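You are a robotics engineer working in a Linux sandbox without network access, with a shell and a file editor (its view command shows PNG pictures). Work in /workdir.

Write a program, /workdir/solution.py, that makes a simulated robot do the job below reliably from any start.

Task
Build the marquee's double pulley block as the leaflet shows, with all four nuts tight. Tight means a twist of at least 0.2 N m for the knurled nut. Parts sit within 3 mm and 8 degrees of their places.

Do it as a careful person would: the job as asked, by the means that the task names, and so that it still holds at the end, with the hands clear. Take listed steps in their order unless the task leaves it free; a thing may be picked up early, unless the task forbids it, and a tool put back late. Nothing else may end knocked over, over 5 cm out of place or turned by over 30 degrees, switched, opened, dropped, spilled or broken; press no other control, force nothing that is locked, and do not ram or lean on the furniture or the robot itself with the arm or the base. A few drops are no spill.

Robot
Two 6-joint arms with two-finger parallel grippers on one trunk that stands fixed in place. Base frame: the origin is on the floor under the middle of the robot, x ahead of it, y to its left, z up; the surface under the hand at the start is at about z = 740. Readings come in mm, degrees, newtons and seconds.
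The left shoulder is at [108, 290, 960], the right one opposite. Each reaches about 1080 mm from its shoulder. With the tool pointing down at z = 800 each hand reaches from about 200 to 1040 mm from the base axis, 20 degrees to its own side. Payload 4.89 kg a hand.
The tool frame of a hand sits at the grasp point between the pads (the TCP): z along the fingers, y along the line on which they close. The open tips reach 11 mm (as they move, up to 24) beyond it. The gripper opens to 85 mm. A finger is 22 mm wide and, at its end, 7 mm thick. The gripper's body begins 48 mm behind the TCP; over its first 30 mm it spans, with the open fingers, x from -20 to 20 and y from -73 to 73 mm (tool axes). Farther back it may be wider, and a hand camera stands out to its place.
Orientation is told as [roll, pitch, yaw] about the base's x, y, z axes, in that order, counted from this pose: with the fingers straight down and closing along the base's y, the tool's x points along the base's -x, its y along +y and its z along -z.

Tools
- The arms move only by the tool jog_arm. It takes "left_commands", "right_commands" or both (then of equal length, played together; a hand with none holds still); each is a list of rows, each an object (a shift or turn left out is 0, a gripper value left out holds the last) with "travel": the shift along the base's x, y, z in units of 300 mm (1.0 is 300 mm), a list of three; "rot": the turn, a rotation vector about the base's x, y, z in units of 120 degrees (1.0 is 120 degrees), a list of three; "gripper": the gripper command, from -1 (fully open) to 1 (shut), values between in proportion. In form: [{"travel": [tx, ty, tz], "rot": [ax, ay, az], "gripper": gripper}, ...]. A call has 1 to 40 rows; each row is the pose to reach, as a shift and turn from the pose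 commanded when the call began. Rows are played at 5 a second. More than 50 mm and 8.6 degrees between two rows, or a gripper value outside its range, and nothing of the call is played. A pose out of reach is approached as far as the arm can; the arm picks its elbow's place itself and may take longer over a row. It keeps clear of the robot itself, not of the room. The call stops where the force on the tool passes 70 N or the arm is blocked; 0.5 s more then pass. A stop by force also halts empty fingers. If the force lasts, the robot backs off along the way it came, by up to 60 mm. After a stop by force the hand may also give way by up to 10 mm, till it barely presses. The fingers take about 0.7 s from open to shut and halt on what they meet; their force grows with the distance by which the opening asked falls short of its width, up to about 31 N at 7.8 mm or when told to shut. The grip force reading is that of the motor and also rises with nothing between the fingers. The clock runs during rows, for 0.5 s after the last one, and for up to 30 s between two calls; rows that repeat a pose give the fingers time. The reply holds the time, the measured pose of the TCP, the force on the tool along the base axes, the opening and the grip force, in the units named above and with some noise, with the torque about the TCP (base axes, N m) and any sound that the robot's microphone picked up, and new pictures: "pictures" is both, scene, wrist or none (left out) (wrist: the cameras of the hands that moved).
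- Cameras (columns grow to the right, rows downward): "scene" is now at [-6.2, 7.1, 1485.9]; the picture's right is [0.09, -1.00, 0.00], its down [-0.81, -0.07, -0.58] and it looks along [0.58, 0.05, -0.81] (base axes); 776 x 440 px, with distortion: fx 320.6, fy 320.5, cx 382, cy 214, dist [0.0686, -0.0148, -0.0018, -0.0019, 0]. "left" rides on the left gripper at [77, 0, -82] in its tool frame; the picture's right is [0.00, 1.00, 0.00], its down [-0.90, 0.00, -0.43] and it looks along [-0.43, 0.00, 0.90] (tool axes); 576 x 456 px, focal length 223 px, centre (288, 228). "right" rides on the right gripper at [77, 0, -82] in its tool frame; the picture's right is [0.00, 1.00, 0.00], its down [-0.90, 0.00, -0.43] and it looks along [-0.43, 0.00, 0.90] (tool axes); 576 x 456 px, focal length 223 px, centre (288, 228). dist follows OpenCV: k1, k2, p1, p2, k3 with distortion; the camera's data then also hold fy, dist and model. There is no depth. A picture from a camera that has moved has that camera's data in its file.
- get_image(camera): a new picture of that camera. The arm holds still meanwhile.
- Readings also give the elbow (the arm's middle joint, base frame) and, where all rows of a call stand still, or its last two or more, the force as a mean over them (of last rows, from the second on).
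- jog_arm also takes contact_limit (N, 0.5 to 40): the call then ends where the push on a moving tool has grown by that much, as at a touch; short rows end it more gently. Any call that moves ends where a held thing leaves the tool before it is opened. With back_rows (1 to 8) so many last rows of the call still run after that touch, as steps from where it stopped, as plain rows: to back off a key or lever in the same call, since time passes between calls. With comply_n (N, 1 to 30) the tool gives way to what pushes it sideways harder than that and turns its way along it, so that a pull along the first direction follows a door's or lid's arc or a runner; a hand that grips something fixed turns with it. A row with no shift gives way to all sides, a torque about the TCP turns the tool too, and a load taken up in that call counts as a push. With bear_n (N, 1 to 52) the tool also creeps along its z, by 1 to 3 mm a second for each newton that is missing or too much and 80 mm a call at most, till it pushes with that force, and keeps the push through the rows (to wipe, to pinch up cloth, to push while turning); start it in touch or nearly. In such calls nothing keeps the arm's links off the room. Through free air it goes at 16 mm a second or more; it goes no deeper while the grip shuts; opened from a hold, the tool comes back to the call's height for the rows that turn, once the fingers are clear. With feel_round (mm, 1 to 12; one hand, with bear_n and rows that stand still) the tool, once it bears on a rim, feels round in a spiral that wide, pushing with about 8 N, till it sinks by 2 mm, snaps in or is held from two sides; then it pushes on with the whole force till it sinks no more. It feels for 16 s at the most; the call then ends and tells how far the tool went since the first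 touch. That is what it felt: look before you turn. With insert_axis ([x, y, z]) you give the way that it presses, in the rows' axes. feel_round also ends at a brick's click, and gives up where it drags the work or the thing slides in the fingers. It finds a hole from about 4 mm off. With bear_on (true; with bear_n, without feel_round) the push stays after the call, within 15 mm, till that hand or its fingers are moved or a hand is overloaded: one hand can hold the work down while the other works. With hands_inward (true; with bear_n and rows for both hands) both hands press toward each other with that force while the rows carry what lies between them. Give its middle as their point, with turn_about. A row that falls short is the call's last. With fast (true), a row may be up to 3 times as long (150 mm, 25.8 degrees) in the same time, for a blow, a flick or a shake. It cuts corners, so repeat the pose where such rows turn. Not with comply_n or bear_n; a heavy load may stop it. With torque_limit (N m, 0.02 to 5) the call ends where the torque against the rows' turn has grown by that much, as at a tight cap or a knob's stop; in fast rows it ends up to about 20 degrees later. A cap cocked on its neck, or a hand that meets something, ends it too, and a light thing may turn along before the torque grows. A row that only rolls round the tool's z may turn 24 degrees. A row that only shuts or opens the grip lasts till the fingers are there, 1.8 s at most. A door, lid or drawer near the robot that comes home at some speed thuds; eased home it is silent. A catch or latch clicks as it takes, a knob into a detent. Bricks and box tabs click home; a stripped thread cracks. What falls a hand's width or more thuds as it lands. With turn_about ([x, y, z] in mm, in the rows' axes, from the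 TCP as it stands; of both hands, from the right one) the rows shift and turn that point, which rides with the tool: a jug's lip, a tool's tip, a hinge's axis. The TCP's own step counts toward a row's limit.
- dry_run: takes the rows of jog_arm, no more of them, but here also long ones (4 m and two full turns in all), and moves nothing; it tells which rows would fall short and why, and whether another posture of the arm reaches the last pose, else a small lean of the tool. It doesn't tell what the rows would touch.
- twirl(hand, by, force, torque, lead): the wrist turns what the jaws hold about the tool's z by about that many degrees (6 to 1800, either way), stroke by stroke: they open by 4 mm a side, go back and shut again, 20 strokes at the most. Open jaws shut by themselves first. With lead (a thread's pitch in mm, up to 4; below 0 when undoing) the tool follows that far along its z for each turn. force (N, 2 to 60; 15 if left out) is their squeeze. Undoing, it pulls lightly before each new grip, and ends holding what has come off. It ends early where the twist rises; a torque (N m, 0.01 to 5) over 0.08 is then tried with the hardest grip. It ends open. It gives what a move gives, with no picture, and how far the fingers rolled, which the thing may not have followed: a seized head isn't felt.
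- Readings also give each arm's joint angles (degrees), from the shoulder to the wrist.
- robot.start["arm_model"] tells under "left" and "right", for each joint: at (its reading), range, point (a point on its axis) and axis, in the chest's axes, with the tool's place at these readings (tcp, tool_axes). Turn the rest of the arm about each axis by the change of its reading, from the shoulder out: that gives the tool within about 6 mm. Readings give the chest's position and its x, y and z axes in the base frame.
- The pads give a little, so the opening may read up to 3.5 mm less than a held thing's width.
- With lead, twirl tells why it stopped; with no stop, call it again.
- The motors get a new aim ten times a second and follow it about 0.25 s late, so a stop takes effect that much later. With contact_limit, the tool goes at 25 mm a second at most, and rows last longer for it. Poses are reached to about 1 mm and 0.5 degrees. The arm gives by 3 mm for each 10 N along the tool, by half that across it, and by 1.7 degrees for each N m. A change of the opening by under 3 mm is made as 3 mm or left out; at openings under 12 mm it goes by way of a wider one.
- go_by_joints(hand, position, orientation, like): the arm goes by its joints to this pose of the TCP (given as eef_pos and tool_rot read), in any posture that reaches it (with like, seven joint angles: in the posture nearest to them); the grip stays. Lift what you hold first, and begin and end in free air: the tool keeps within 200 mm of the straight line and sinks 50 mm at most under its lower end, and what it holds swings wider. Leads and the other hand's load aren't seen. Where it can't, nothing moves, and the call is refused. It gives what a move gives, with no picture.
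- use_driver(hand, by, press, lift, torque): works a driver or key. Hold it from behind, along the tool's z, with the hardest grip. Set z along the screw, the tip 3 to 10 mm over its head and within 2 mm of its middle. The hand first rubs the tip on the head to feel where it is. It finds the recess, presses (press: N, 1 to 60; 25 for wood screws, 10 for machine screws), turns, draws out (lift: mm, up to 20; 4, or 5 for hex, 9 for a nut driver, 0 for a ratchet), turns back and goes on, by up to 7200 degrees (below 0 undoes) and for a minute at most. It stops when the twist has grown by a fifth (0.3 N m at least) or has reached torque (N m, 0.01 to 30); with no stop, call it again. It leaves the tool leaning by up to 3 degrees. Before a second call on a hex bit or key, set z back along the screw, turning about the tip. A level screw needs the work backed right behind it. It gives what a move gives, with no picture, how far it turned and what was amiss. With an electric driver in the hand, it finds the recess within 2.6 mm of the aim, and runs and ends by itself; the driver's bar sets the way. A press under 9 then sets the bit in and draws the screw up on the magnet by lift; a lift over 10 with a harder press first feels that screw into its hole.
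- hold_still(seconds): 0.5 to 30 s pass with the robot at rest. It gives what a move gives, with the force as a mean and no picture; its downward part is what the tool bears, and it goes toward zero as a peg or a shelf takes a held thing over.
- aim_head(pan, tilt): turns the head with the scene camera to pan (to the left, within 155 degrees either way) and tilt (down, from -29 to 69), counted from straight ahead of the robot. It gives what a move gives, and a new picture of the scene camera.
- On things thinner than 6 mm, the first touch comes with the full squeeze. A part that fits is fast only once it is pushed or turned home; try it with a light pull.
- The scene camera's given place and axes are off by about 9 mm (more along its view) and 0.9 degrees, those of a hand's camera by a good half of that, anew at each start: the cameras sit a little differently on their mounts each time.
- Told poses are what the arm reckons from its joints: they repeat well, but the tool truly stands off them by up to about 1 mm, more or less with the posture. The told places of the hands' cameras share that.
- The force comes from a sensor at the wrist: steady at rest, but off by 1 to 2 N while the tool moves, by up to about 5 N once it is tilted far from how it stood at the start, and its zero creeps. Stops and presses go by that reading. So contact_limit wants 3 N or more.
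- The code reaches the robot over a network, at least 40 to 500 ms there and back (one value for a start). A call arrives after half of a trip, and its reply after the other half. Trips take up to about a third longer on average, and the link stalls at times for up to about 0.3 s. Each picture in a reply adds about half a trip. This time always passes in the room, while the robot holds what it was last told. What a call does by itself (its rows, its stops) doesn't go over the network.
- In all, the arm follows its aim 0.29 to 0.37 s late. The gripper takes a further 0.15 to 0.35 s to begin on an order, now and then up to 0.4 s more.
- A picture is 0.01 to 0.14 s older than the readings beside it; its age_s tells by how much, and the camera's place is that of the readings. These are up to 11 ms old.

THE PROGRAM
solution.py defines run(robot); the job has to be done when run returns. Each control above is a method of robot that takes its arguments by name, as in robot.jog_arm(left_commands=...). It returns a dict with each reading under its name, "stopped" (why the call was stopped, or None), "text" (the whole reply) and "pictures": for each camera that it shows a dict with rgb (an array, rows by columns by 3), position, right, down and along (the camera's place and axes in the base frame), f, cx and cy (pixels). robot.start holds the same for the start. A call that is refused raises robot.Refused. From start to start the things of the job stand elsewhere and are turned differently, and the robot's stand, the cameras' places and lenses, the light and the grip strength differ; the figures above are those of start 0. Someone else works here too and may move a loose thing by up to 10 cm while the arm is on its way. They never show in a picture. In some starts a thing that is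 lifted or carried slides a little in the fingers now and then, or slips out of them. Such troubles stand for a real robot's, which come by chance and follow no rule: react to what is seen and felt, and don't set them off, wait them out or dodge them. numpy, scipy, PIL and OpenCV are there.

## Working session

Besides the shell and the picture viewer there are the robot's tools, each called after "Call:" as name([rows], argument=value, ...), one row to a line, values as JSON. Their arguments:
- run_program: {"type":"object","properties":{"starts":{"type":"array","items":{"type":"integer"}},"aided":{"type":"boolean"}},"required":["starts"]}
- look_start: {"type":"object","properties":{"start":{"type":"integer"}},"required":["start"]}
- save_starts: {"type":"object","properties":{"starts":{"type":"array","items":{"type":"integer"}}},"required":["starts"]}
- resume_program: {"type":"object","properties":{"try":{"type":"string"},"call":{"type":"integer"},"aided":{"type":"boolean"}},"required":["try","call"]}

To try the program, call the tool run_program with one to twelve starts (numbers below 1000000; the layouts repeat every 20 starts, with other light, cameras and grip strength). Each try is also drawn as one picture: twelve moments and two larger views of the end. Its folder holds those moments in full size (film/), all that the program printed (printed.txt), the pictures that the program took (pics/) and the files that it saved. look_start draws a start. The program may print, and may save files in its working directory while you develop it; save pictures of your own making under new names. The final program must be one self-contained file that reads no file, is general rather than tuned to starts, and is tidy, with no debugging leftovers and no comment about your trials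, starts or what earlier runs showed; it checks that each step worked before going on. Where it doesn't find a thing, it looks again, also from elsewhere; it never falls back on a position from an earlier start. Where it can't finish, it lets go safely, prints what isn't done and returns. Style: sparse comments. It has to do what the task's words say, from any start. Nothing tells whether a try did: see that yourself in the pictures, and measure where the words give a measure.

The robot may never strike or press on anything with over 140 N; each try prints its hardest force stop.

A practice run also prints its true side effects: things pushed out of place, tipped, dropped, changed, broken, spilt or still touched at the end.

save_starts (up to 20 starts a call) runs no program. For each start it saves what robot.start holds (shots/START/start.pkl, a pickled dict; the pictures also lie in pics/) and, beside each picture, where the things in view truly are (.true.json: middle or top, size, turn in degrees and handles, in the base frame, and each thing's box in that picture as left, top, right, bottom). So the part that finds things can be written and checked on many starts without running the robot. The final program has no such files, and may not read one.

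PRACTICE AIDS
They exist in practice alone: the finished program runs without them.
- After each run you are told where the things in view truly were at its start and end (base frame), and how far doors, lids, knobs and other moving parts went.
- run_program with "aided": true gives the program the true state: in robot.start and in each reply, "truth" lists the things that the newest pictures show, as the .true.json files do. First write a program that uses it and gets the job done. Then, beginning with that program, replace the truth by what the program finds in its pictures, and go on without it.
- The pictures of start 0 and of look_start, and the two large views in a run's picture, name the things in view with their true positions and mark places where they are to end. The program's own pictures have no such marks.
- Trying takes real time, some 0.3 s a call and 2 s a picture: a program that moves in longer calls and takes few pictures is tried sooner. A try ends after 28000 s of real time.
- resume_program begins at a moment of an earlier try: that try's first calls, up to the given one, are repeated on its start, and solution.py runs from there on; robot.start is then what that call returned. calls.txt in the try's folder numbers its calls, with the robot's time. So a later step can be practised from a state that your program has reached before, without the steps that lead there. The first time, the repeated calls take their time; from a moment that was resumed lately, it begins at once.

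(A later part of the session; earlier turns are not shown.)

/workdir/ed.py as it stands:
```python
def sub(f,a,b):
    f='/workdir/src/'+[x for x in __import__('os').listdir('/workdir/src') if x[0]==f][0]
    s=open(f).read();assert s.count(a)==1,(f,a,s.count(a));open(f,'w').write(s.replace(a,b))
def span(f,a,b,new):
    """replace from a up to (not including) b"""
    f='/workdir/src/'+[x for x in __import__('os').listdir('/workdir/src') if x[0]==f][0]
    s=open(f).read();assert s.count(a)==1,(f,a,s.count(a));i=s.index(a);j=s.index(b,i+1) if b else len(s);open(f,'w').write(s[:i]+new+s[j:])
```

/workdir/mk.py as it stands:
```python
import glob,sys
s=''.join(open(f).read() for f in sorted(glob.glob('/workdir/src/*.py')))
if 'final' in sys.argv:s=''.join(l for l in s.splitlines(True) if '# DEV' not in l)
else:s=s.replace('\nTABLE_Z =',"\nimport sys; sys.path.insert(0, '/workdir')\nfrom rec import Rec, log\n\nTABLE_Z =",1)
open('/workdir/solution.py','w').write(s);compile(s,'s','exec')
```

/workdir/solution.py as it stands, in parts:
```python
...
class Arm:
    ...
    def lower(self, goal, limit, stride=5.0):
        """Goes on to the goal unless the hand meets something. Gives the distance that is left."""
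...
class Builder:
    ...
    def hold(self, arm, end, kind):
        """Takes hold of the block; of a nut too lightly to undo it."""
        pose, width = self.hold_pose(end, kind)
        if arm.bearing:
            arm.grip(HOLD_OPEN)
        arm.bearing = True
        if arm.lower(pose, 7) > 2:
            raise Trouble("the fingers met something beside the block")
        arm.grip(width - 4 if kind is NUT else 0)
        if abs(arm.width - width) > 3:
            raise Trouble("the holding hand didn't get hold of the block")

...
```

Call:
run_program(starts=[119,114,118], aided=true)

```text
start 119: the program ran to its end; ended at 1147 s after 494 calls; force stops 0; side effects: none; picture: runs/028_start119/film.png
truly, at the start (base frame, mm): bolted cheek middle [520.0, -16.0, 779.0], turned -86.0 degrees; axle sleeve middle [312.0, 94.0, 758.0], turned 92.0 degrees; axle sleeve middle [279.0, -3.0, 758.0], turned 13.0 degrees; large sheave middle [481.0, 184.0, 748.0], turned 159.0 degrees; small sheave middle [362.0, -143.0, 748.0], turned 34.0 degrees; spacer middle [305.0, -86.0, 748.0], turned -26.0 degrees; spacer middle [302.0, 148.0, 748.0], turned 8.0 degrees; large sheave middle [617.0, -55.0, 748.0], turned 158.0 degrees; small sheave middle [439.0, -61.0, 748.0], turned 118.0 degrees; spacer middle [618.0, 18.0, 748.0], turned -93.0 degrees; spacer middle [396.0, 84.0, 748.0], turned 72.0 degrees; eye plate middle [555.0, -263.0, 758.0], turned -79.0 degrees; drilled cheek middle [347.0, -278.0, 746.0], turned -91.0 degrees; knurled nut middle [235.0, -46.0, 747.0], turned -8.0 degrees; knurled nut middle [281.0, -312.0, 747.0], turned -47.0 degrees; knurled nut middle [264.0, -219.0, 747.0], turned 28.0 degrees
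truly, at the end (base frame, mm): bolted cheek middle [515.0, -10.0, 779.0], turned -88.0 degrees; large sheave middle [514.0, 16.0, 781.0], turned 151.0 degrees; small sheave middle [517.0, -42.0, 781.0], turned 47.0 degrees; large sheave middle [514.0, 15.0, 760.0], turned 161.0 degrees; small sheave middle [516.0, -42.0, 760.0], turned 111.0 degrees; spacer middle [518.0, -93.0, 781.0], turned -162.0 degrees; spacer middle [518.0, -94.0, 760.0], turned 13.0 degrees; eye plate middle [515.0, 11.0, 771.0], turned -88.0 degrees; drilled cheek middle [515.0, -11.0, 796.0], turned -88.0 degrees; knurled nut middle [515.0, 16.0, 809.0], turned -28.0 degrees; knurled nut middle [518.0, -93.0, 809.0], turned -154.0 degrees; knurled nut middle [513.0, 71.0, 809.0], turned 84.0 degrees; knurled nut middle [517.0, -41.0, 809.0], turned -135.0 degrees; plate rest middle [512.0, -283.0, 748.0], turned -79.0 degrees
Trying again: the axle sleeve left the fingers.
The nut on bolt 1 took a twist of 0.36 N m.
The nut on bolt 2 took a twist of 0.38 N m.
The nut on bolt 3 took a twist of 0.39 N m.
The nut on bolt 4 took a twist of 0.42 N m.

start 114: the program ran to its end; ended at 1326 s after 614 calls; force stops 0; side effects: none; picture: runs/028_start114/film.png
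truly, at the start (base frame, mm): bolted cheek middle [603.0, 56.0, 779.0], turned -90.0 degrees; axle sleeve middle [691.0, 31.0, 758.0], turned -143.0 degrees; axle sleeve middle [543.0, -63.0, 758.0], turned 30.0 degrees; large sheave middle [518.0, 221.0, 748.0], turned -154.0 degrees; small sheave middle [662.0, 337.0, 748.0], turned -136.0 degrees; spacer middle [774.0, 205.0, 748.0], turned 116.0 degrees; spacer middle [696.0, -9.0, 748.0], turned -141.0 degrees; large sheave middle [503.0, 106.0, 748.0], turned -78.0 degrees; small sheave middle [486.0, 316.0, 748.0], turned 41.0 degrees; spacer middle [474.0, -117.0, 748.0], turned 121.0 degrees; spacer middle [676.0, 163.0, 748.0], turned -121.0 degrees; eye plate middle [706.0, -229.0, 758.0], turned -69.0 degrees; drilled cheek middle [588.0, -426.0, 746.0], turned 155.0 degrees; knurled nut middle [600.0, -88.0, 747.0], turned 147.0 degrees; knurled nut middle [403.0, 127.0, 747.0], turned 135.0 degrees; knurled nut middle [409.0, -72.0, 747.0], turned -166.0 degrees
truly, at the end (base frame, mm): bolted cheek middle [611.0, 58.0, 779.0], turned -94.0 degrees; large sheave middle [612.0, 84.0, 781.0], turned -154.0 degrees; small sheave middle [609.0, 28.0, 781.0], turned 170.0 degrees; spacer middle [605.0, -24.0, 781.0], turned 137.0 degrees; large sheave middle [613.0, 84.0, 760.0], turned -82.0 degrees; small sheave middle [608.0, 28.0, 760.0], turned -13.0 degrees; spacer middle [605.0, -24.0, 760.0], turned 155.0 degrees; eye plate middle [612.0, 79.0, 771.0], turned -94.0 degrees; drilled cheek middle [611.0, 58.0, 796.0], turned -94.0 degrees; knurled nut middle [606.0, -25.0, 809.0], turned 82.0 degrees; knurled nut middle [609.0, 27.0, 809.0], turned 85.0 degrees; knurled nut middle [612.0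, 84.0, 809.0], turned -156.0 degrees; knurled nut middle [616.0, 139.0, 809.0], turned -40.0 degrees
Trying again: the large sheave left the fingers.
Trying again: the spacer left the fingers.
Trying again: the block isn't where it was.
The nut on bolt 1 took a twist of 0.26 N m.
The nut on bolt 2 took a twist of 0.29 N m.
The nut on bolt 3 took a twist of 0.24 N m.
The nut on bolt 4 took a twist of 0.23 N m.

start 118: the program ran to its end; ended at 1263 s after 658 calls; force stops 0; side effects: none; picture: runs/028_start118/film.png
truly, at the start (base frame, mm): bolted cheek middle [520.0, 68.0, 779.0], turned -83.0 degrees; axle sleeve middle [357.0, 88.0, 758.0], turned 166.0 degrees; axle sleeve middle [674.0, 414.0, 758.0], turned 6.0 degrees; large sheave middle [563.0, 365.0, 748.0], turned -151.0 degrees; small sheave middle [384.0, 342.0, 748.0], turned 163.0 degrees; spacer middle [623.0, 2.0, 748.0], turned 126.0 degrees; spacer middle [417.0, 125.0, 748.0], turned 157.0 degrees; large sheave middle [651.0, 125.0, 748.0], turned 83.0 degrees; small sheave middle [469.0, 295.0, 748.0], turned 36.0 degrees; spacer middle [443.0, 235.0, 748.0], turned 65.0 degrees; spacer middle [592.0, 43.0, 748.0], turned -172.0 degrees; eye plate middle [610.0, -149.0, 758.0], turned -91.0 degrees; drilled cheek middle [381.0, -78.0, 756.0], turned 92.0 degrees; knurled nut middle [302.0, -118.0, 747.0], turned 149.0 degrees; knurled nut middle [430.0, 180.0, 747.0], turned -83.0 degrees; knurled nut middle [704.0, -182.0, 747.0], turned -142.0 degrees
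truly, at the end (base frame, mm): bolted cheek middle [528.0, 66.0, 779.0], turned -88.0 degrees; large sheave middle [526.0, 92.0, 760.0], turned 171.0 degrees; large sheave middle [527.0, 92.0, 781.0], turned 66.0 degrees; small sheave middle [529.0, 36.0, 781.0], turned -12.0 degrees; eye plate middle [527.0, 87.0, 771.0], turned -88.0 degrees; drilled cheek middle [528.0, 67.0, 796.0], turned -88.0 degrees; knurled nut middle [529.0, 35.0, 809.0], turned 124.0 degrees; knurled nut middle [527.0, 92.0, 809.0], turned -104.0 degrees; knurled nut middle [525.0, 147.0, 809.0], turned -16.0 degrees; knurled nut middle [531.0, -17.0, 809.0], turned 76.0 degrees
Trying again: the block isn't where it was.
Trying again: the fingers met something beside the block.
Trying again: the fingers met something beside the block.
The nut on bolt 1 took a twist of 0.23 N m.
The nut on bolt 2 took a twist of 0.21 N m.
The nut on bolt 3 took a twist of 0.20 N m.
The nut on bolt 4 took a twist of 0.22 N m.
```

```bash
cd /workdir; python ta.py 028_118 028_114 028_119; for s in 118 114; do grep -n "^X TWISTS\|TROUBLE\|== tighten" runs/028_start$s/log.txt; done; grep -o "w [0-9.]* [0-9]*" runs/028_start118/log.txt | awk '{print $3}' | sort -n | uniq -c | tail -4;  grep -o "w [0-9.]* [0-9]*" runs/028_start114/log.txt | awk '{print $3}' | sort -n | uniq -c | tail -3
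```

```text
028_118 0  #324:2030[10,2] #326:2131[9,2] END 2185
028_118 1  #256:1967[10,2] #375:2151[9,2] END 2173
028_118 2  #288:2028[10,2] #290:2130[9,2] END 2197
028_118 3  END 0
028_114 0  END 0
028_114 1  #320:1947[10,3] #443:2158[9,2] END 2166
028_114 2  #354:2026[10,2] #356:2128[9,2] END 2186
028_114 3  #427:2029[10,2] #429:2130[9,2] #583:2176[10,2^] END 2191
028_119 0  #366:2028[10,2] #368:2130[9,2] END 2176
028_119 1  #299:2027[10,2] #431:2155[9,2] END 2172
028_119 2  END 0
028_119 3  #415:2029[10,2] #417:2129[9,2] END 2179
556:===== tighten 3
588:X TWISTS [0.14 0.19 0.13 0.12 0.1  0.18 0.22 0.25 0.21 0.12 0.13 0.09 0.11 0.17] 0.03 0.01 True
613:X TWISTS [0.12 0.06 0.12 0.2  0.21 0.15 0.11 0.13 0.21 0.23 0.22 0.19 0.14 0.11] 0.02 0.02 True
626:TROUBLE the block isn't where it was
630:===== tighten 3
661:X TWISTS [0.09 0.11 0.12 0.1  0.15 0.18 0.22 0.2  0.15 0.14 0.12 0.11 0.15 0.21] 0.02 0.02 True
686:X TWISTS [0.2  0.15 0.09 0.09 0.15 0.22 0.19 0.13 0.12 0.18 0.25 0.21 0.18 0.14] 0.02 0.02 True
691:===== tighten 0
724:X TWISTS [0.15 0.13 0.05 0.1  0.13 0.19 0.15 0.1  0.09 0.15 0.2  0.19 0.14 0.11] 0.01 -0.01 True
732:TROUBLE the fingers met something beside the block
737:===== tighten 0
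769:X TWISTS [0.12 0.09 0.19 0.21 0.18 0.16 0.1  0.06 0.11 0.22 0.17 0.12 0.09 0.15] 0.0 -0.01 True
794:X TWISTS [0.13 0.19 0.14 0.13 0.08 0.15 0.2  0.18 0.17 0.11 0.06 0.12 0.2  0.17] -0.01 0.01 True
820:X TWISTS [0.07 0.08 0.11 0.14 0.16 0.17 0.12 0.11 0.13 0.2  0.23 0.15 0.11 0.08] -0.01 0.01 True
828:TROUBLE the fingers met something beside the block
833:===== tighten 0
865:X TWISTS [0.1  0.18 0.22 0.21 0.14 0.11 0.08 0.13 0.19 0.19 0.12 0.1  0.16 0.19] 0.01 0.0 True
890:X TWISTS [0.16 0.19 0.13 0.1  0.11 0.19 0.22 0.17 0.11 0.09 0.07 0.12 0.18 0.13] 0.01 -0.01 True
238:TROUBLE the large sheave left the fingers
363:TROUBLE the spacer left the fingers
476:TROUBLE the block isn't where it was
666:===== tighten 3
698:X TWISTS [0.1  0.19 0.21 0.22 0.18 0.18 0.14 0.17 0.2  0.27 0.22 0.16 0.11 0.09] -0.01 -0.02 True
724:X TWISTS [0.21 0.22 0.21 0.2  0.14 0.06 0.1  0.18 0.21 0.16 0.12 0.09 0.2  0.24] -0.01 0.0 True
749:X TWISTS [0.26 0.17 0.13 0.13 0.16 0.23 0.23 0.18 0.14 0.03 0.1  0.17 0.19 0.15] 0.01 -0.01 True
754:===== tighten 0
787:X TWISTS [0.23 0.18 0.13 0.08 0.06 0.12 0.2  0.17 0.11 0.09 0.13 0.23 0.17 0.1 ] -0.02 -0.03 True
812:X TWISTS [0.13 0.08 0.11 0.19 0.2  0.17 0.12 0.06 0.07 0.17 0.17 0.15 0.08 0.08] -0.03 -0.04 True
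838:X TWISTS [0.21 0.15 0.1  0.07 0.07 0.12 0.18 0.15 0.11 0.12 0.12 0.24 0.17 0.14] -0.03 -0.03 True
863:X TWISTS [0.12 0.09 0.13 0.22 0.21 0.16 0.11 0.06 0.08 0.17 0.19 0.18 0.15 0.13] -0.01 -0.02 True
      1 14
     42 23
    234 24
      3 25
     25 25
    206 26
      2 27
```

```bash
cd /workdir && n=$(grep -n "met something beside the block" runs/028_start118/log.txt | head -1 | cut -d: -f1); sed -n "$((n-26)),$((n+1))p" runs/028_start118/log.txt | cut -c1-200 | sed 's/ jog / /'; n=$(grep -n "met something beside the block" runs/028_start118/log.txt | tail -1 | cut -d: -f1); sed -n "$((n-6)),$((n+12))p" runs/028_start118/log.txt | cut -c1-200 | sed 's/ jog / /'
```

```text
  #489 1006s/2184 r 22 0,0,-0 {'fast': True, 'torq': 0.12} -> 529.5,37.4,828.6 0,-0.1,147.4 F 0.6,-0.1,0.4 M 0.04,0.07,-0.15 w 25.5 23 stopped in row 6 (right hand): the torque grew by the amount 
  #490 1008s/2196 r 4 0,0,-0 {'fast': True} -> 529.4,37.5,828.6 0,-0.1,-176.9 F 0.7,0,0.6 M 0.01,0.11,0.01 w 35.0 0  
  #491 1010s/2206 r 3 0,0,0  -> 529.4,37.6,828.7 -0.1,-0.1,-176.9 F 0.64,0.23,0.72 M 0.03,0.06,0.03 w 25.8 24  
  #492 1011s/2212 r 1 0,0,0  -> 529.4,37.6,828.7 -0.1,-0.1,179.1 F 0.7,0.2,0.6 M -0.01,0.11,0.15 w 25.8 24  
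  #493 1012s/2219 r 1 0,0,0  -> 529.4,37.6,828.6 -0.1,-0.1,175.1 F 0.4,-0.6,0.9 M 0.08,0.05,0.13 w 25.8 24  
  #494 1013s/2226 r 1 0,0,0  -> 529.4,37.6,828.6 0,-0.1,171 F 0.5,-0.4,0.7 M 0.05,0.07,0.05 w 25.5 24  
  #495 1014s/2232 r 1 0,0,0  -> 529.3,37.6,828.6 0,-0.1,167.1 F 0.3,0.1,0.7 M -0.02,0.04,0.1 w 25.5 24  
  #496 1015s/2239 r 1 0,0,0  -> 529.3,37.6,828.6 0,-0.1,163.2 F 0.7,0.1,0.7 M -0.01,0.1,0.13 w 25.5 24  
  #497 1016s/2246 r 1 0,0,0  -> 529.3,37.6,828.6 0,-0.1,159.3 F 0.5,-0.1,0.4 M 0,0.1,0.19 w 25.5 24  
  #498 1017s/2253 r 1 0,0,0  -> 529.2,37.6,828.6 0,-0.1,155.1 F 0.3,0.4,0.5 M -0.05,0.05,0.15 w 25.8 24  
  #499 1018s/2259 r 1 0,0,0  -> 529.2,37.6,828.6 0,-0.1,151 F 0.8,0,0.6 M -0.01,0.09,0.1 w 25.8 24  
  #500 1019s/2266 r 1 0,0,0  -> 529.2,37.6,828.6 0,0,146.9 F 0.8,0.3,0.4 M -0.03,0.11,0.09 w 25.8 24  
  #501 1020s/2272 r 1 0,0,0  -> 529.2,37.6,828.6 0,0,143.2 F 1.2,-0.4,0.1 M 0.05,0.17,0.15 w 25.5 24  
  #502 1021s/2279 r 1 0,0,0  -> 529.1,37.7,828.6 0,0,139.2 F 0.2,-0.1,0.2 M 0,0.03,0.2 w 25.5 24  
  #503 1022s/2285 r 1 0,0,0  -> 529.1,37.7,828.6 0,0,135.3 F 0.6,-0.5,0.2 M 0.08,0.09,0.19 w 25.8 24  
  #504 1023s/2292 r 1 0,0,0  -> 529.1,37.7,828.5 0,0,131 F 0.4,-0.1,0.5 M 0.03,0.09,0.14 w 25.8 24  
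  #505 1024s/2298 r 1 0,0,0  -> 528.9,37.5,828.9 0,0,126.9 F 0.6,0.1,0.8 M 0.01,0.09,0.11 w 25.8 24  
  #506 1026s/2311 r 5 0,0,-0 {'fast': True} -> 528.9,37.6,828.9 0,-0.1,-177.4 F 1.1,0.2,0.8 M -0.02,0.16,-0.01 w 35.3 0  
X TWISTS [0.15 0.13 0.05 0.1  0.13 0.19 0.15 0.1  0.09 0.15 0.2  0.19 0.14 0.11] 0.01 -0.01 True
  #507 1028s/2318 l 3 0,0,0  -> 523,163.3,830.2 0,45,92.6 F 0.18,0.42,-0.23 M -0.08,-0.03,0.08 w 56.2 0  
  #508 1030s/2321 l 6 0.4,-1.8,-19.9 {'cont': 7} -> 523.4,161.1,810.5 0,45,92.6 F 0.26,-0.14,-0.37 M -0.01,-0.01,0.06 w 55.9 0  
  #509 1032s/2333 l 3 0,0,0  -> 523.3,162.5,811.9 0,45,92.6 F -0.45,2.56,1.78 M -0.13,0.04,-0.01 w 39.5 23  
  #510 1034s/2356 r 5 0,0,-0 {'fast': False} -> 529,37.1,829.1 0.1,-0.2,167.6 F 0,-0.4,0.2 M 0,0.08,0.09 w 25.5 24  
  #511 1036s/2370 r 3 0,0,-0 {'fast': True} -> 528.8,37.3,829.2 0,-0.2,-177.5 F 1.3,0.4,0.5 M -0.04,0.19,0 w 35.0 0  
  #512 1039s/2380 l 3 0,0,0  -> 523.6,162.5,812.3 0,45,92.6 F 0.09,0.87,0.18 M -0.05,-0.01,0.05 w 56.2 0  
  #513 1041s/2382 l 6 -0.1,-0.1,18.4 {'cont': 7} -> 522.9,161.2,828.4 0,45,92.6 F 0.6,-0.19,-1 M -0.08,0.03,0 w 56.2 0  
TROUBLE the fingers met something beside the block
  #514 1042s/2384 r 4 0,0,41.1  -> 528.9,37.4,870.1 0,-0.2,-177.6 F 0.37,-0.19,0.39 M 0.03,0.1,0 w 35.0 0  
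  #592 1154s/3013 l 6 0.4,-0.5,-19 {'cont': 7} -> 523.7,160.8,809.9 -0.2,45.1,92.4 F -0.03,0.25,-0.6 M -0.09,-0.02,0.07 w 56.2 0  
  #593 1156s/3021 l 3 0,0,0  -> 523.7,162.1,810.9 -0.2,45.1,92.2 F -0.48,2.29,2.02 M -0.05,0.04,-0.02 w 39.5 24  
  #594 1159s/3038 r 5 0,0,-0 {'fast': False} -> 530.6,-15.9,828.6 0.1,0.3,163.1 F 1.3,-0.4,0.5 M 0.01,0.18,-0.01 w 25.8 24  
  #595 1161s/3050 r 3 0,0,-0 {'fast': True} -> 530.4,-15.8,828.8 0.1,0.3,178 F 1.1,0.3,0.9 M -0.03,0.15,0 w 35.0 0  
  #596 1163s/3058 l 3 0,0,0  -> 524,162,811.2 -0.2,45.1,92.2 F -0.06,1.18,-0.07 M -0.15,-0.01,0.06 w 56.2 0  
  #597 1165s/3061 l 6 0.1,-0.4,19 {'cont': 7} -> 523.6,159.9,828.4 -0.2,45.1,92.2 F 0.13,-0.14,-0.98 M -0.09,0.02,0.03 w 56.2 0  
TROUBLE the fingers met something beside the block
  #598 1166s/3063 r 4 0,0,41.3  -> 530.8,-15.9,869.9 0.1,0.3,177.9 F 0.57,0.19,0.32 M -0.03,0.08,-0.02 w 35.0 0  
  #599 1172s/3068 r 22 -114.3,-441.2,133.8  -> 416.5,-457.1,1003.5 0.1,-0.3,22.1 F 0.8,0.6,0.2 M -0.06,0.14,-0.01 w 35.0 0  
  #600 1173s/3070 r 5 -16.4,-63,16.3  -> 399.4,-519.8,1020 -0.1,-0.1,0 F 0.82,0.08,0.46 M 0,0.14,-0.01 w 35.0 0  
  #601 1175s/3072 l 4 0,0,41.5  -> 523.4,159.7,870.5 -0.2,45.1,92.2 F -0.19,-0.43,-0.74 M -0.03,-0.01,0.07 w 56.2 0  
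===== tighten 0
  #602 1176s/3074 l 4 0.2,1.7,-5  -> 524,162,865.1 -0.2,45.1,92.2 F 0.25,0.44,-0.77 M -0.13,-0.02,0.06 w 56.2 0  
  #603 pic left ('bolted ', [528.0, 67.0, 779.0], -88.0) ('knurled', [529.0, 36.0, 809.0], 124.0) ('knurled', [527.0, 93.0, 809.0], -104.0) ('knurled', [525.0, 148.0, 809.0], -16.0)
block [526.13  93.17 739.76] -88.0 q 0.9 1.0
  #604 1178s/3077 l 3 -0.1,-0.4,-15.4  -> 523.4,161.6,850 -0.2,45.1,91.7 F 0.25,0.01,-0.88 M -0.04,0,0.06 w 56.2 0  
  #605 1180s/3080 l 7 0.1,-0.1,-20.1 {'cont': 7} -> 523.7,161.6,829.7 -0.2,45.1,91.7 F 0.12,0.34,-0.81 M -0.11,-0.01,0.06 w 56.2 0  
  #606 1182s/3086 l 3 0,0,0  -> 523.8,161.6,829.8 0.5,45.2,92.2 F -0.02,-0.13,-1.06 M -0.09,-0.01,0.09 w 25.8 14  
stroke (np.float64(38.25121158799609), np.int64(150)) 24
```

```bash
cd /workdir && python - <<'E'
from ed import *
sub('f','''        if arm.lower(pose, 7) > 2:''','''        if arm.lower(pose, 7) > 4:''')
E
python mk.py final && awk 'length>120{print FNR": "length": "$0}' solution.py; cp solution.py final_v2.py; grep -nE "^(EXAMINE|TROUBLE|plans|held)" runs/028_start119/log.txt | tail -12 | cut -c1-170;  grep -nE "^(EXAMINE|TROUBLE)" runs/028_start119/log.txt runs/028_start114/log.txt | cut -c1-170; ./lg 028_114 $(( $(grep -B2 "TROUBLE the block" runs/028_start114/log.txt | grep -o "#[0-9]*" | tr -d '#' | head -1) - 4 )) $(grep -B2 "TROUBLE the block" runs/028_start114/log.txt | grep -o "#[0-9]*" | tr -d '#' | head -1) 170
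```

```text
389:plans [(10.5, 'left', array([ 347.39, -251.25,  740.56]))]
399:held [ -7.97   0.24 -20.67   0.03  -0.07  -0.2 ] + [ 0.41 -0.08  0.43  0.03  0.02  0.16] q 0.9 0.88
405:held [ -7.57   0.15 -20.24   0.05  -0.05  -0.03] + [ 0.03 -0.2  -0.   -0.14  0.07 -0.05] q 0.9 0.9 0.89
418:plans [(5.4, 'right', array([ 263.96, -217.86,  740.13])), (5.6, 'right', array([234.08, -44.43, 740.13])), (-inf, 'left', array([ 280.97, -310.79,  740.13])), (5.6, 
431:held [ -0.12   0.   -27.22  -0.03   0.1  -39.9 ] + [-0.22  0.19  0.    0.   -0.   -0.  ] q 0.89 0.78
467:plans [(5.4, 'right', array([ 263.46, -217.54,  740.18])), (-inf, 'left', array([ 280.97, -310.79,  740.13])), (5.6, 'right', array([ 379.1 , -389.84,  740.13]))]
479:held [ -0.24   0.   -26.82   0.     0.    19.9 ] + [ 0.28  0.22 -0.    0.    0.    0.  ] q 0.93 0.75
516:plans [(5.4, 'right', array([ 263.46, -217.54,  740.18])), (-inf, 'left', array([ 281.42, -311.61,  740.18]))]
528:held [  0.12   0.   -26.52   0.02  -0.1  -19.9 ] + [ 0.25  0.56 -0.   -0.    0.    0.  ] q 0.76 0.75
566:plans [(-inf, 'left', array([ 280.83, -310.57,  740.18]))]
583:plans [(5.4, 'right', array([ 320., -272.,  740.]))]
595:held [  0.04   0.01 -26.52   0.1   -0.     0.3 ] + [-0.65 -0.11 -0.    0.    0.    0.  ] q 0.84 0.75
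runs/028_start119/log.txt:45:TROUBLE the axle sleeve left the fingers
runs/028_start119/log.txt:72:EXAMINE axle sleeve [316.78 118.27 880.  ] [316.   117.1  748.03] 90.0 0.72
runs/028_start114/log.txt:238:TROUBLE the large sheave left the fingers
runs/028_start114/log.txt:266:EXAMINE large sheave [524.51 216.32 880.  ] [523.41 216.61 747.5 ] 0.0 0.98
runs/028_start114/log.txt:363:TROUBLE the spacer left the fingers
runs/028_start114/log.txt:390:EXAMINE spacer [686.73 -10.68 880.  ] [685.03 -10.65 748.1 ] 0.0 0.98
runs/028_start114/log.txt:476:TROUBLE the block isn't where it was
 #297 626s/650 l 3 0.1,0,-4.5 -> 604.1,81.9,835.5 -0.3,0,-19.6 F -0.22,0.73,-0.14 M -0.03,-0.04,0 w 25.7 26 
SEAT knurled nut 0.72
 #298 628s/653 l 3 0,0,0 -> 604.4,81.8,835.8 -0.3,0,-19.6 F 0.15,0.25,-0.79 M 0.02,0.09,-0.01 w 35.5 0 
 #299 pic left
block [606.25 83.33 739.01] -89.79 q 0.59 0.93
block [604.53 85.08 740. ] -89.13 q 0.5 0.92
block [609.69 30.35 739.42] 86.63 q 0.36 0.86
block [541.9 97.17 739.8 ] -92.57 q 0.08 1.0
 #300 631s/657 l 6 40,-27.1,104.9 -> 643.8,54.6,941.1 0.3,-0.2,0.2 F -0.03,-0.3,0.57 M 0.06,-0.05,-0.01 w 85.2 0 
 #301 pic left
block [605.88 85.65 740.43] -90.25 q 0.85 1.0
TROUBLE the block isn't where it was
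===== knurled nut [ 0. 0. 61.4]
```

Call:
run_program(starts=[122,123,124,125,126,127,128,129])

```text
start 122: the program ran to its end; ended at 1205 s after 593 calls; force stops 0; side effects: none; picture: runs/029_start122/film.png
truly, at the start (base frame, mm): bolted cheek middle [521.0, 107.0, 779.0], turned 130.0 degrees; axle sleeve middle [301.0, -151.0, 758.0], turned 129.0 degrees; axle sleeve middle [244.0, -51.0, 758.0], turned -37.0 degrees; large sheave middle [275.0, 72.0, 748.0], turned -163.0 degrees; small sheave middle [608.0, 286.0, 748.0], turned 100.0 degrees; spacer middle [439.0, 336.0, 748.0], turned -9.0 degrees; spacer middle [373.0, 288.0, 748.0], turned 41.0 degrees; large sheave middle [263.0, 198.0, 748.0], turned 134.0 degrees; small sheave middle [366.0, -1.0, 748.0], turned 136.0 degrees; spacer middle [353.0, 215.0, 748.0], turned 48.0 degrees; spacer middle [348.0, -167.0, 748.0], turned -42.0 degrees; eye plate middle [548.0, -339.0, 758.0], turned -92.0 degrees; drilled cheek middle [600.0, -190.0, 746.0], turned 113.0 degrees; knurled nut middle [302.0, -20.0, 747.0], turned 50.0 degrees; knurled nut middle [390.0, -113.0, 747.0], turned 15.0 degrees; knurled nut middle [430.0, -56.0, 747.0], turned -26.0 degrees
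truly, at the end (base frame, mm): bolted cheek middle [545.0, 107.0, 779.0], turned 89.0 degrees; large sheave middle [545.0, 81.0, 760.0], turned 176.0 degrees; small sheave middle [546.0, 138.0, 760.0], turned 39.0 degrees; large sheave middle [545.0, 81.0, 781.0], turned 93.0 degrees; small sheave middle [546.0, 138.0, 781.0], turned 116.0 degrees; eye plate middle [545.0, 86.0, 771.0], turned 89.0 degrees; drilled cheek middle [546.0, 107.0, 796.0], turned 89.0 degrees; knurled nut middle [543.0, 26.0, 809.0], turned -110.0 degrees; knurled nut middle [547.0, 190.0, 809.0], turned 107.0 degrees; knurled nut middle [545.0, 81.0, 809.0], turned -67.0 degrees; knurled nut middle [546.0, 138.0, 809.0], turned -33.0 degrees; plate rest middle [501.0, -349.0, 748.0], turned -92.0 degrees
The nut on bolt 1 took a twist of 0.25 N m.
The nut on bolt 2 took a twist of 0.26 N m.
The nut on bolt 3 took a twist of 0.26 N m.
The nut on bolt 4 took a twist of 0.25 N m.

start 123: the program ran to its end; ended at 1111 s after 582 calls; force stops 0; side effects: none; picture: runs/029_start123/film.png
truly, at the start (base frame, mm): bolted cheek middle [456.0, 123.0, 779.0], turned -77.0 degrees; axle sleeve middle [436.0, 390.0, 758.0], turned 66.0 degrees; axle sleeve middle [360.0, 249.0, 758.0], turned -100.0 degrees; large sheave middle [626.0, 235.0, 748.0], turned -140.0 degrees; small sheave middle [385.0, 480.0, 748.0], turned 104.0 degrees; spacer middle [325.0, 329.0, 748.0], turned 92.0 degrees; spacer middle [374.0, 78.0, 748.0], turned 83.0 degrees; large sheave middle [654.0, 495.0, 748.0], turned 107.0 degrees; small sheave middle [556.0, 354.0, 748.0], turned -108.0 degrees; spacer middle [339.0, -47.0, 748.0], turned -11.0 degrees; spacer middle [591.0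, 59.0, 748.0], turned 70.0 degrees; eye plate middle [613.0, -144.0, 758.0], turned -102.0 degrees; drilled cheek middle [326.0, -216.0, 746.0], turned 44.0 degrees; knurled nut middle [384.0, -31.0, 747.0], turned 1.0 degrees; knurled nut middle [313.0, -116.0, 747.0], turned -15.0 degrees; knurled nut middle [321.0, 13.0, 747.0], turned 166.0 degrees
truly, at the end (base frame, mm): bolted cheek middle [462.0, 120.0, 779.0], turned -80.0 degrees; large sheave middle [458.0, 145.0, 781.0], turned -151.0 degrees; small sheave middle [467.0, 90.0, 781.0], turned 34.0 degrees; large sheave middle [458.0, 146.0, 760.0], turned 121.0 degrees; small sheave middle [467.0, 89.0, 760.0], turned -161.0 degrees; eye plate middle [459.0, 140.0, 771.0], turned -80.0 degrees; drilled cheek middle [463.0, 120.0, 796.0], turned -80.0 degrees; knurled nut middle [448.0, 200.0, 809.0], turned 122.0 degrees; knurled nut middle [458.0, 146.0, 809.0], turned -13.0 degrees; knurled nut middle [476.0, 38.0, 809.0], turned 113.0 degrees; knurled nut middle [467.0, 90.0, 809.0], turned -40.0 degrees
Trying again: the small sheave is no longer where it was seen.
Trying again: the spacer left the fingers.
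Trying again: the knurled nut left the fingers.
Trying again: the block isn't where it was.
The nut on bolt 1 took a twist of 0.30 N m.
The nut on bolt 2 took a twist of 0.29 N m.
The nut on bolt 3 took a twist of 0.27 N m.
The nut on bolt 4 took a twist of 0.32 N m.

start 124: the program ran to its end; ended at 1088 s after 492 calls; force stops 0; side effects: none; picture: runs/029_start124/film.png
truly, at the start (base frame, mm): bolted cheek middle [587.0, -9.0, 779.0], turned -86.0 degrees; axle sleeve middle [761.0, 219.0, 758.0], turned 95.0 degrees; axle sleeve middle [473.0, 348.0, 758.0], turned -6.0 degrees; large sheave middle [676.0, 115.0, 748.0], turned -112.0 degrees; small sheave middle [535.0, 221.0, 748.0], turned -138.0 degrees; spacer middle [360.0, 67.0, 748.0], turned -40.0 degrees; spacer middle [409.0, 73.0, 748.0], turned -113.0 degrees; large sheave middle [714.0, 10.0, 748.0], turned 9.0 degrees; small sheave middle [458.0, 243.0, 748.0], turned -75.0 degrees; spacer middle [504.0, -26.0, 748.0], turned -4.0 degrees; spacer middle [693.0, -96.0, 748.0], turned -154.0 degrees; eye plate middle [544.0, -265.0, 758.0], turned -108.0 degrees; drilled cheek middle [393.0, -168.0, 749.0], turned 25.0 degrees; knurled nut middle [394.0, -64.0, 747.0], turned -124.0 degrees; knurled nut middle [449.0, -36.0, 747.0], turned -66.0 degrees; knurled nut middle [357.0, -363.0, 747.0], turned 90.0 degrees
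truly, at the end (base frame, mm): bolted cheek middle [587.0, -8.0, 779.0], turned -90.0 degrees; large sheave middle [587.0, 19.0, 760.0], turned -122.0 degrees; small sheave middle [587.0, -39.0, 760.0], turned -177.0 degrees; large sheave middle [587.0, 19.0, 781.0], turned 15.0 degrees; small sheave middle [587.0, -39.0, 781.0], turned -114.0 degrees; spacer middle [587.0, -91.0, 760.0], turned -64.0 degrees; spacer middle [586.0, -91.0, 781.0], turned 96.0 degrees; eye plate middle [587.0, 13.0, 771.0], turned -90.0 degrees; drilled cheek middle [587.0, -8.0, 796.0], turned -90.0 degrees; knurled nut middle [587.0, 18.0, 809.0], turned -123.0 degrees; knurled nut middle [587.0, -39.0, 809.0], turned -89.0 degrees; knurled nut middle [587.0, -91.0, 809.0], turned -11.0 degrees; knurled nut middle [587.0, 73.0, 809.0], turned 168.0 degrees; plate rest middle [496.0, -262.0, 748.0], turned -108.0 degrees
Trying again: the large sheave is no longer where it was seen.
The nut on bolt 1 took a twist of 0.35 N m.
The nut on bolt 2 took a twist of 0.34 N m.
The nut on bolt 3 took a twist of 0.32 N m.
The nut on bolt 4 took a twist of 0.30 N m.

start 125: the program ran to its end; ended at 1123 s after 519 calls; force stops 0; side effects: none; picture: runs/029_start125/film.png
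truly, at the start (base frame, mm): bolted cheek middle [498.0, -50.0, 779.0], turned -95.0 degrees; axle sleeve middle [390.0, -58.0, 758.0], turned 33.0 degrees; axle sleeve middle [432.0, -51.0, 758.0], turned 91.0 degrees; large sheave middle [486.0, 300.0, 748.0], turned 29.0 degrees; small sheave middle [410.0, 74.0, 748.0], turned 19.0 degrees; spacer middle [353.0, 183.0, 748.0], turned -116.0 degrees; spacer middle [569.0, 37.0, 748.0], turned -55.0 degrees; large sheave middle [582.0, 128.0, 748.0], turned 78.0 degrees; small sheave middle [336.0, 127.0, 748.0], turned 84.0 degrees; spacer middle [629.0, -117.0, 748.0], turned -43.0 degrees; spacer middle [367.0, -196.0, 748.0], turned -158.0 degrees; eye plate middle [597.0, -348.0, 758.0], turned -91.0 degrees; drilled cheek middle [397.0, -288.0, 746.0], turned 81.0 degrees; knurled nut middle [372.0, -484.0, 747.0], turned 48.0 degrees; knurled nut middle [323.0, -318.0, 747.0], turned -42.0 degrees; knurled nut middle [378.0, -110.0, 747.0], turned -164.0 degrees
truly, at the end (base frame, mm): bolted cheek middle [501.0, -51.0, 779.0], turned -97.0 degrees; large sheave middle [504.0, -25.0, 760.0], turned -7.0 degrees; small sheave middle [497.0, -82.0, 760.0], turned -8.0 degrees; spacer middle [491.0, -133.0, 760.0], turned 160.0 degrees; large sheave middle [504.0, -25.0, 781.0], turned 62.0 degrees; small sheave middle [497.0, -81.0, 781.0], turned 57.0 degrees; spacer middle [490.0, -133.0, 781.0], turned -110.0 degrees; eye plate middle [503.0, -30.0, 771.0], turned -97.0 degrees; drilled cheek middle [501.0, -50.0, 796.0], turned -97.0 degrees; knurled nut middle [504.0, -25.0, 809.0], turned 112.0 degrees; knurled nut middle [511.0, 30.0, 809.0], turned 36.0 degrees; knurled nut middle [497.0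, -81.0, 809.0], turned 165.0 degrees; knurled nut middle [491.0, -133.0, 809.0], turned 13.0 degrees; plate rest middle [551.0, -360.0, 748.0], turned -91.0 degrees
Trying again: the spacer is no longer where it was seen.
The nut on bolt 1 took a twist of 0.31 N m.
The nut on bolt 2 took a twist of 0.32 N m.
The nut on bolt 3 took a twist of 0.30 N m.
The nut on bolt 4 took a twist of 0.33 N m.

start 126: the program ran to its end; ended at 1313 s after 680 calls; force stops 0; side effects: none; picture: runs/029_start126/film.png
truly, at the start (base frame, mm): bolted cheek middle [555.0, -43.0, 779.0], turned 4.0 degrees; axle sleeve middle [429.0, 284.0, 758.0], turned 167.0 degrees; axle sleeve middle [341.0, -54.0, 758.0], turned -4.0 degrees; large sheave middle [537.0, 289.0, 748.0], turned 89.0 degrees; small sheave middle [539.0, 385.0, 748.0], turned 178.0 degrees; spacer middle [299.0, 107.0, 748.0], turned -131.0 degrees; spacer middle [529.0, -177.0, 748.0], turned 39.0 degrees; large sheave middle [533.0, 81.0, 748.0], turned -55.0 degrees; small sheave middle [562.0, 157.0, 748.0], turned 95.0 degrees; spacer middle [360.0, 214.0, 748.0], turned 133.0 degrees; spacer middle [413.0, 112.0, 748.0], turned -14.0 degrees; eye plate middle [570.0, -334.0, 758.0], turned -112.0 degrees; drilled cheek middle [332.0, -189.0, 755.0], turned 107.0 degrees; knurled nut middle [340.0, 30.0, 747.0], turned -66.0 degrees; knurled nut middle [337.0, -423.0, 747.0], turned -170.0 degrees; knurled nut middle [355.0, -157.0, 747.0], turned 147.0 degrees
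truly, at the end (base frame, mm): bolted cheek middle [538.0, -2.0, 779.0], turned 83.0 degrees; large sheave middle [536.0, -27.0, 781.0], turned 132.0 degrees; small sheave middle [542.0, 29.0, 781.0], turned -139.0 degrees; large sheave middle [535.0, -27.0, 760.0], turned 8.0 degrees; small sheave middle [542.0, 29.0, 760.0], turned 158.0 degrees; spacer middle [529.0, -82.0, 781.0], turned 46.0 degrees; eye plate middle [536.0, -22.0, 771.0], turned 83.0 degrees; drilled cheek middle [538.0, -1.0, 796.0], turned 83.0 degrees; knurled nut middle [542.0, 29.0, 809.0], turned -25.0 degrees; knurled nut middle [528.0, -82.0, 809.0], turned 96.0 degrees; knurled nut middle [535.0, -27.0, 809.0], turned -150.0 degrees; knurled nut middle [548.0, 81.0, 809.0], turned -74.0 degrees; plate rest middle [523.0, -328.0, 748.0], turned -112.0 degrees
Trying again: the block isn't where it was.
Trying again: the holding hand didn't get hold of the block.
Trying again: the holding hand didn't get hold of the block.
Trying again: the block isn't where it was.
The nut on bolt 1 took a twist of 0.24 N m.
The nut on bolt 2 took a twist of 0.23 N m.
The nut on bolt 3 took a twist of 0.24 N m.
The nut on bolt 4 took a twist of 0.25 N m.

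start 127: the program ran to its end; ended at 914 s after 460 calls; force stops 0; side effects: none; picture: runs/029_start127/film.png
truly, at the start (base frame, mm): bolted cheek middle [572.0, 91.0, 779.0], turned -27.0 degrees; axle sleeve middle [751.0, 92.0, 758.0], turned 63.0 degrees; axle sleeve middle [446.0, 191.0, 758.0], turned -154.0 degrees; large sheave middle [566.0, 315.0, 748.0], turned 38.0 degrees; small sheave middle [515.0, 405.0, 748.0], turned 19.0 degrees; spacer middle [399.0, 158.0, 748.0], turned 101.0 degrees; spacer middle [688.0, 232.0, 748.0], turned 112.0 degrees; large sheave middle [426.0, 283.0, 748.0], turned -38.0 degrees; small sheave middle [479.0, -109.0, 748.0], turned 76.0 degrees; spacer middle [639.0, 247.0, 748.0], turned -175.0 degrees; spacer middle [434.0, 112.0, 748.0], turned -34.0 degrees; eye plate middle [695.0, -182.0, 758.0], turned -78.0 degrees; drilled cheek middle [363.0, -326.0, 746.0], turned 130.0 degrees; knurled nut middle [362.0, -391.0, 747.0], turned 31.0 degrees; knurled nut middle [484.0, -206.0, 747.0], turned 46.0 degrees; knurled nut middle [353.0, 48.0, 747.0], turned -23.0 degrees
truly, at the end (base frame, mm): bolted cheek middle [573.0, 89.0, 779.0], turned -28.0 degrees; large sheave middle [550.0, 101.0, 781.0], turned 19.0 degrees; large sheave middle [550.0, 101.0, 760.0], turned -57.0 degrees; spacer middle [501.0, 128.0, 781.0], turned -43.0 degrees; spacer middle [646.0, 49.0, 760.0], turned -42.0 degrees; eye plate middle [554.0, 99.0, 771.0], turned -29.0 degrees; drilled cheek middle [573.0, 89.0, 796.0], turned -28.0 degrees; knurled nut middle [481.0, 32.0, 747.0], turned 151.0 degrees; knurled nut middle [600.0, 74.0, 809.0], turned 88.0 degrees; knurled nut middle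 [353.0, 48.0, 747.0], turned -23.0 degrees; knurled nut middle [550.0, 101.0, 810.0], turned 175.0 degrees
Trying again: the spacer left the fingers.
Trying again: the knurled nut left the fingers.
Trying again: the knurled nut is no longer where it was seen.
Trying again: the knurled nut is no longer where it was seen.
Trying again: the knurled nut is no longer where it was seen.
Trying again: the knurled nut is no longer where it was seen.
Trying again: the knurled nut is no longer where it was seen.
Trying again: the knurled nut is no longer where it was seen.
Trying again: the knurled nut is no longer where it was seen.
Trying again: the knurled nut is no longer where it was seen.
Stopped: the knurled nut is no longer where it was seen.
Not done: knurled nut on bolt 1.
Not done: knurled nut on bolt 4.
Not done: tightening the nut on bolt 1.
Not done: tightening the nut on bolt 2.
Not done: tightening the nut on bolt 3.
Not done: tightening the nut on bolt 4.

start 128: the program ran to its end; ended at 1041 s after 526 calls; force stops 0; side effects: none; picture: runs/029_start128/film.png
truly, at the start (base frame, mm): bolted cheek middle [450.0, 266.0, 779.0], turned -94.0 degrees; axle sleeve middle [561.0, 170.0, 758.0], turned -41.0 degrees; axle sleeve middle [589.0, 226.0, 758.0], turned 158.0 degrees; large sheave middle [550.0, 364.0, 748.0], turned 168.0 degrees; small sheave middle [615.0, 98.0, 748.0], turned -136.0 degrees; spacer middle [314.0, 305.0, 748.0], turned -175.0 degrees; spacer middle [268.0, 172.0, 748.0], turned -104.0 degrees; large sheave middle [480.0, 101.0, 748.0], turned 32.0 degrees; small sheave middle [533.0, 547.0, 748.0], turned 116.0 degrees; spacer middle [411.0, 98.0, 748.0], turned 33.0 degrees; spacer middle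 [545.0, 283.0, 748.0], turned -85.0 degrees; eye plate middle [538.0, -112.0, 758.0], turned -79.0 degrees; drilled cheek middle [399.0, -161.0, 750.0], turned -164.0 degrees; knurled nut middle [351.0, -70.0, 747.0], turned -154.0 degrees; knurled nut middle [374.0, 20.0, 747.0], turned 4.0 degrees; knurled nut middle [274.0, 88.0, 747.0], turned -137.0 degrees
truly, at the end (base frame, mm): bolted cheek middle [448.0, 135.0, 779.0], turned -92.0 degrees; large sheave middle [449.0, 161.0, 760.0], turned -164.0 degrees; large sheave middle [450.0, 160.0, 781.0], turned 80.0 degrees; eye plate middle [449.0, 156.0, 771.0], turned -92.0 degrees; drilled cheek middle [449.0, 135.0, 796.0], turned -92.0 degrees; knurled nut middle [446.0, 52.0, 809.0], turned 144.0 degrees; knurled nut middle [448.0, 104.0, 809.0], turned -14.0 degrees; knurled nut middle [449.0, 161.0, 809.0], turned -103.0 degrees; knurled nut middle [451.0, 216.0, 809.0], turned 50.0 degrees
Trying again: the knurled nut left the fingers.
Trying again: the knurled nut is no longer where it was seen.
The nut on bolt 1 took a twist of 0.38 N m.
The nut on bolt 2 took a twist of 0.38 N m.
The nut on bolt 3 took a twist of 0.36 N m.
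The nut on bolt 4 took a twist of 0.34 N m.

start 129: the program ran to its end; ended at 1083 s after 534 calls; force stops 0; side effects: none; picture: runs/029_start129/film.png
truly, at the start (base frame, mm): bolted cheek middle [604.0, 166.0, 779.0], turned 118.0 degrees; axle sleeve middle [643.0, 309.0, 758.0], turned -138.0 degrees; axle sleeve middle [287.0, 164.0, 758.0], turned 91.0 degrees; large sheave middle [506.0, -50.0, 748.0], turned 45.0 degrees; small sheave middle [386.0, 101.0, 748.0], turned 16.0 degrees; spacer middle [566.0, 371.0, 748.0], turned -101.0 degrees; spacer middle [488.0, 181.0, 748.0], turned -4.0 degrees; large sheave middle [472.0, 341.0, 748.0], turned 154.0 degrees; small sheave middle [486.0, 245.0, 748.0], turned 30.0 degrees; spacer middle [386.0, 362.0, 748.0], turned -36.0 degrees; spacer middle [364.0, 19.0, 748.0], turned -72.0 degrees; eye plate middle [610.0, -228.0, 758.0], turned -85.0 degrees; drilled cheek middle [350.0, -320.0, 746.0], turned 66.0 degrees; knurled nut middle [484.0, 82.0, 747.0], turned 100.0 degrees; knurled nut middle [533.0, -418.0, 747.0], turned 85.0 degrees; knurled nut middle [316.0, 30.0, 747.0], turned -74.0 degrees
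truly, at the end (base frame, mm): bolted cheek middle [607.0, 138.0, 779.0], turned 88.0 degrees; large sheave middle [605.0, 112.0, 781.0], turned 23.0 degrees; large sheave middle [606.0, 111.0, 760.0], turned 92.0 degrees; eye plate middle [606.0, 117.0, 771.0], turned 88.0 degrees; drilled cheek middle [607.0, 138.0, 796.0], turned 87.0 degrees; knurled nut middle [604.0, 57.0, 809.0], turned -51.0 degrees; knurled nut middle [610.0, 221.0, 809.0], turned 175.0 degrees; knurled nut middle [606.0, 112.0, 809.0], turned -97.0 degrees; knurled nut middle [608.0, 169.0, 809.0], turned -93.0 degrees; plate rest middle [566.0, -245.0, 748.0], turned -85.0 degrees
Trying again: the spacer is no longer where it was seen.
Trying again: the spacer doesn't sit in the fingers as it should.
Trying again: the block isn't where it was.
The nut on bolt 1 took a twist of 0.35 N m.
The nut on bolt 2 took a twist of 0.35 N m.
The nut on bolt 3 took a twist of 0.34 N m.
The nut on bolt 4 took a twist of 0.36 N m.
```

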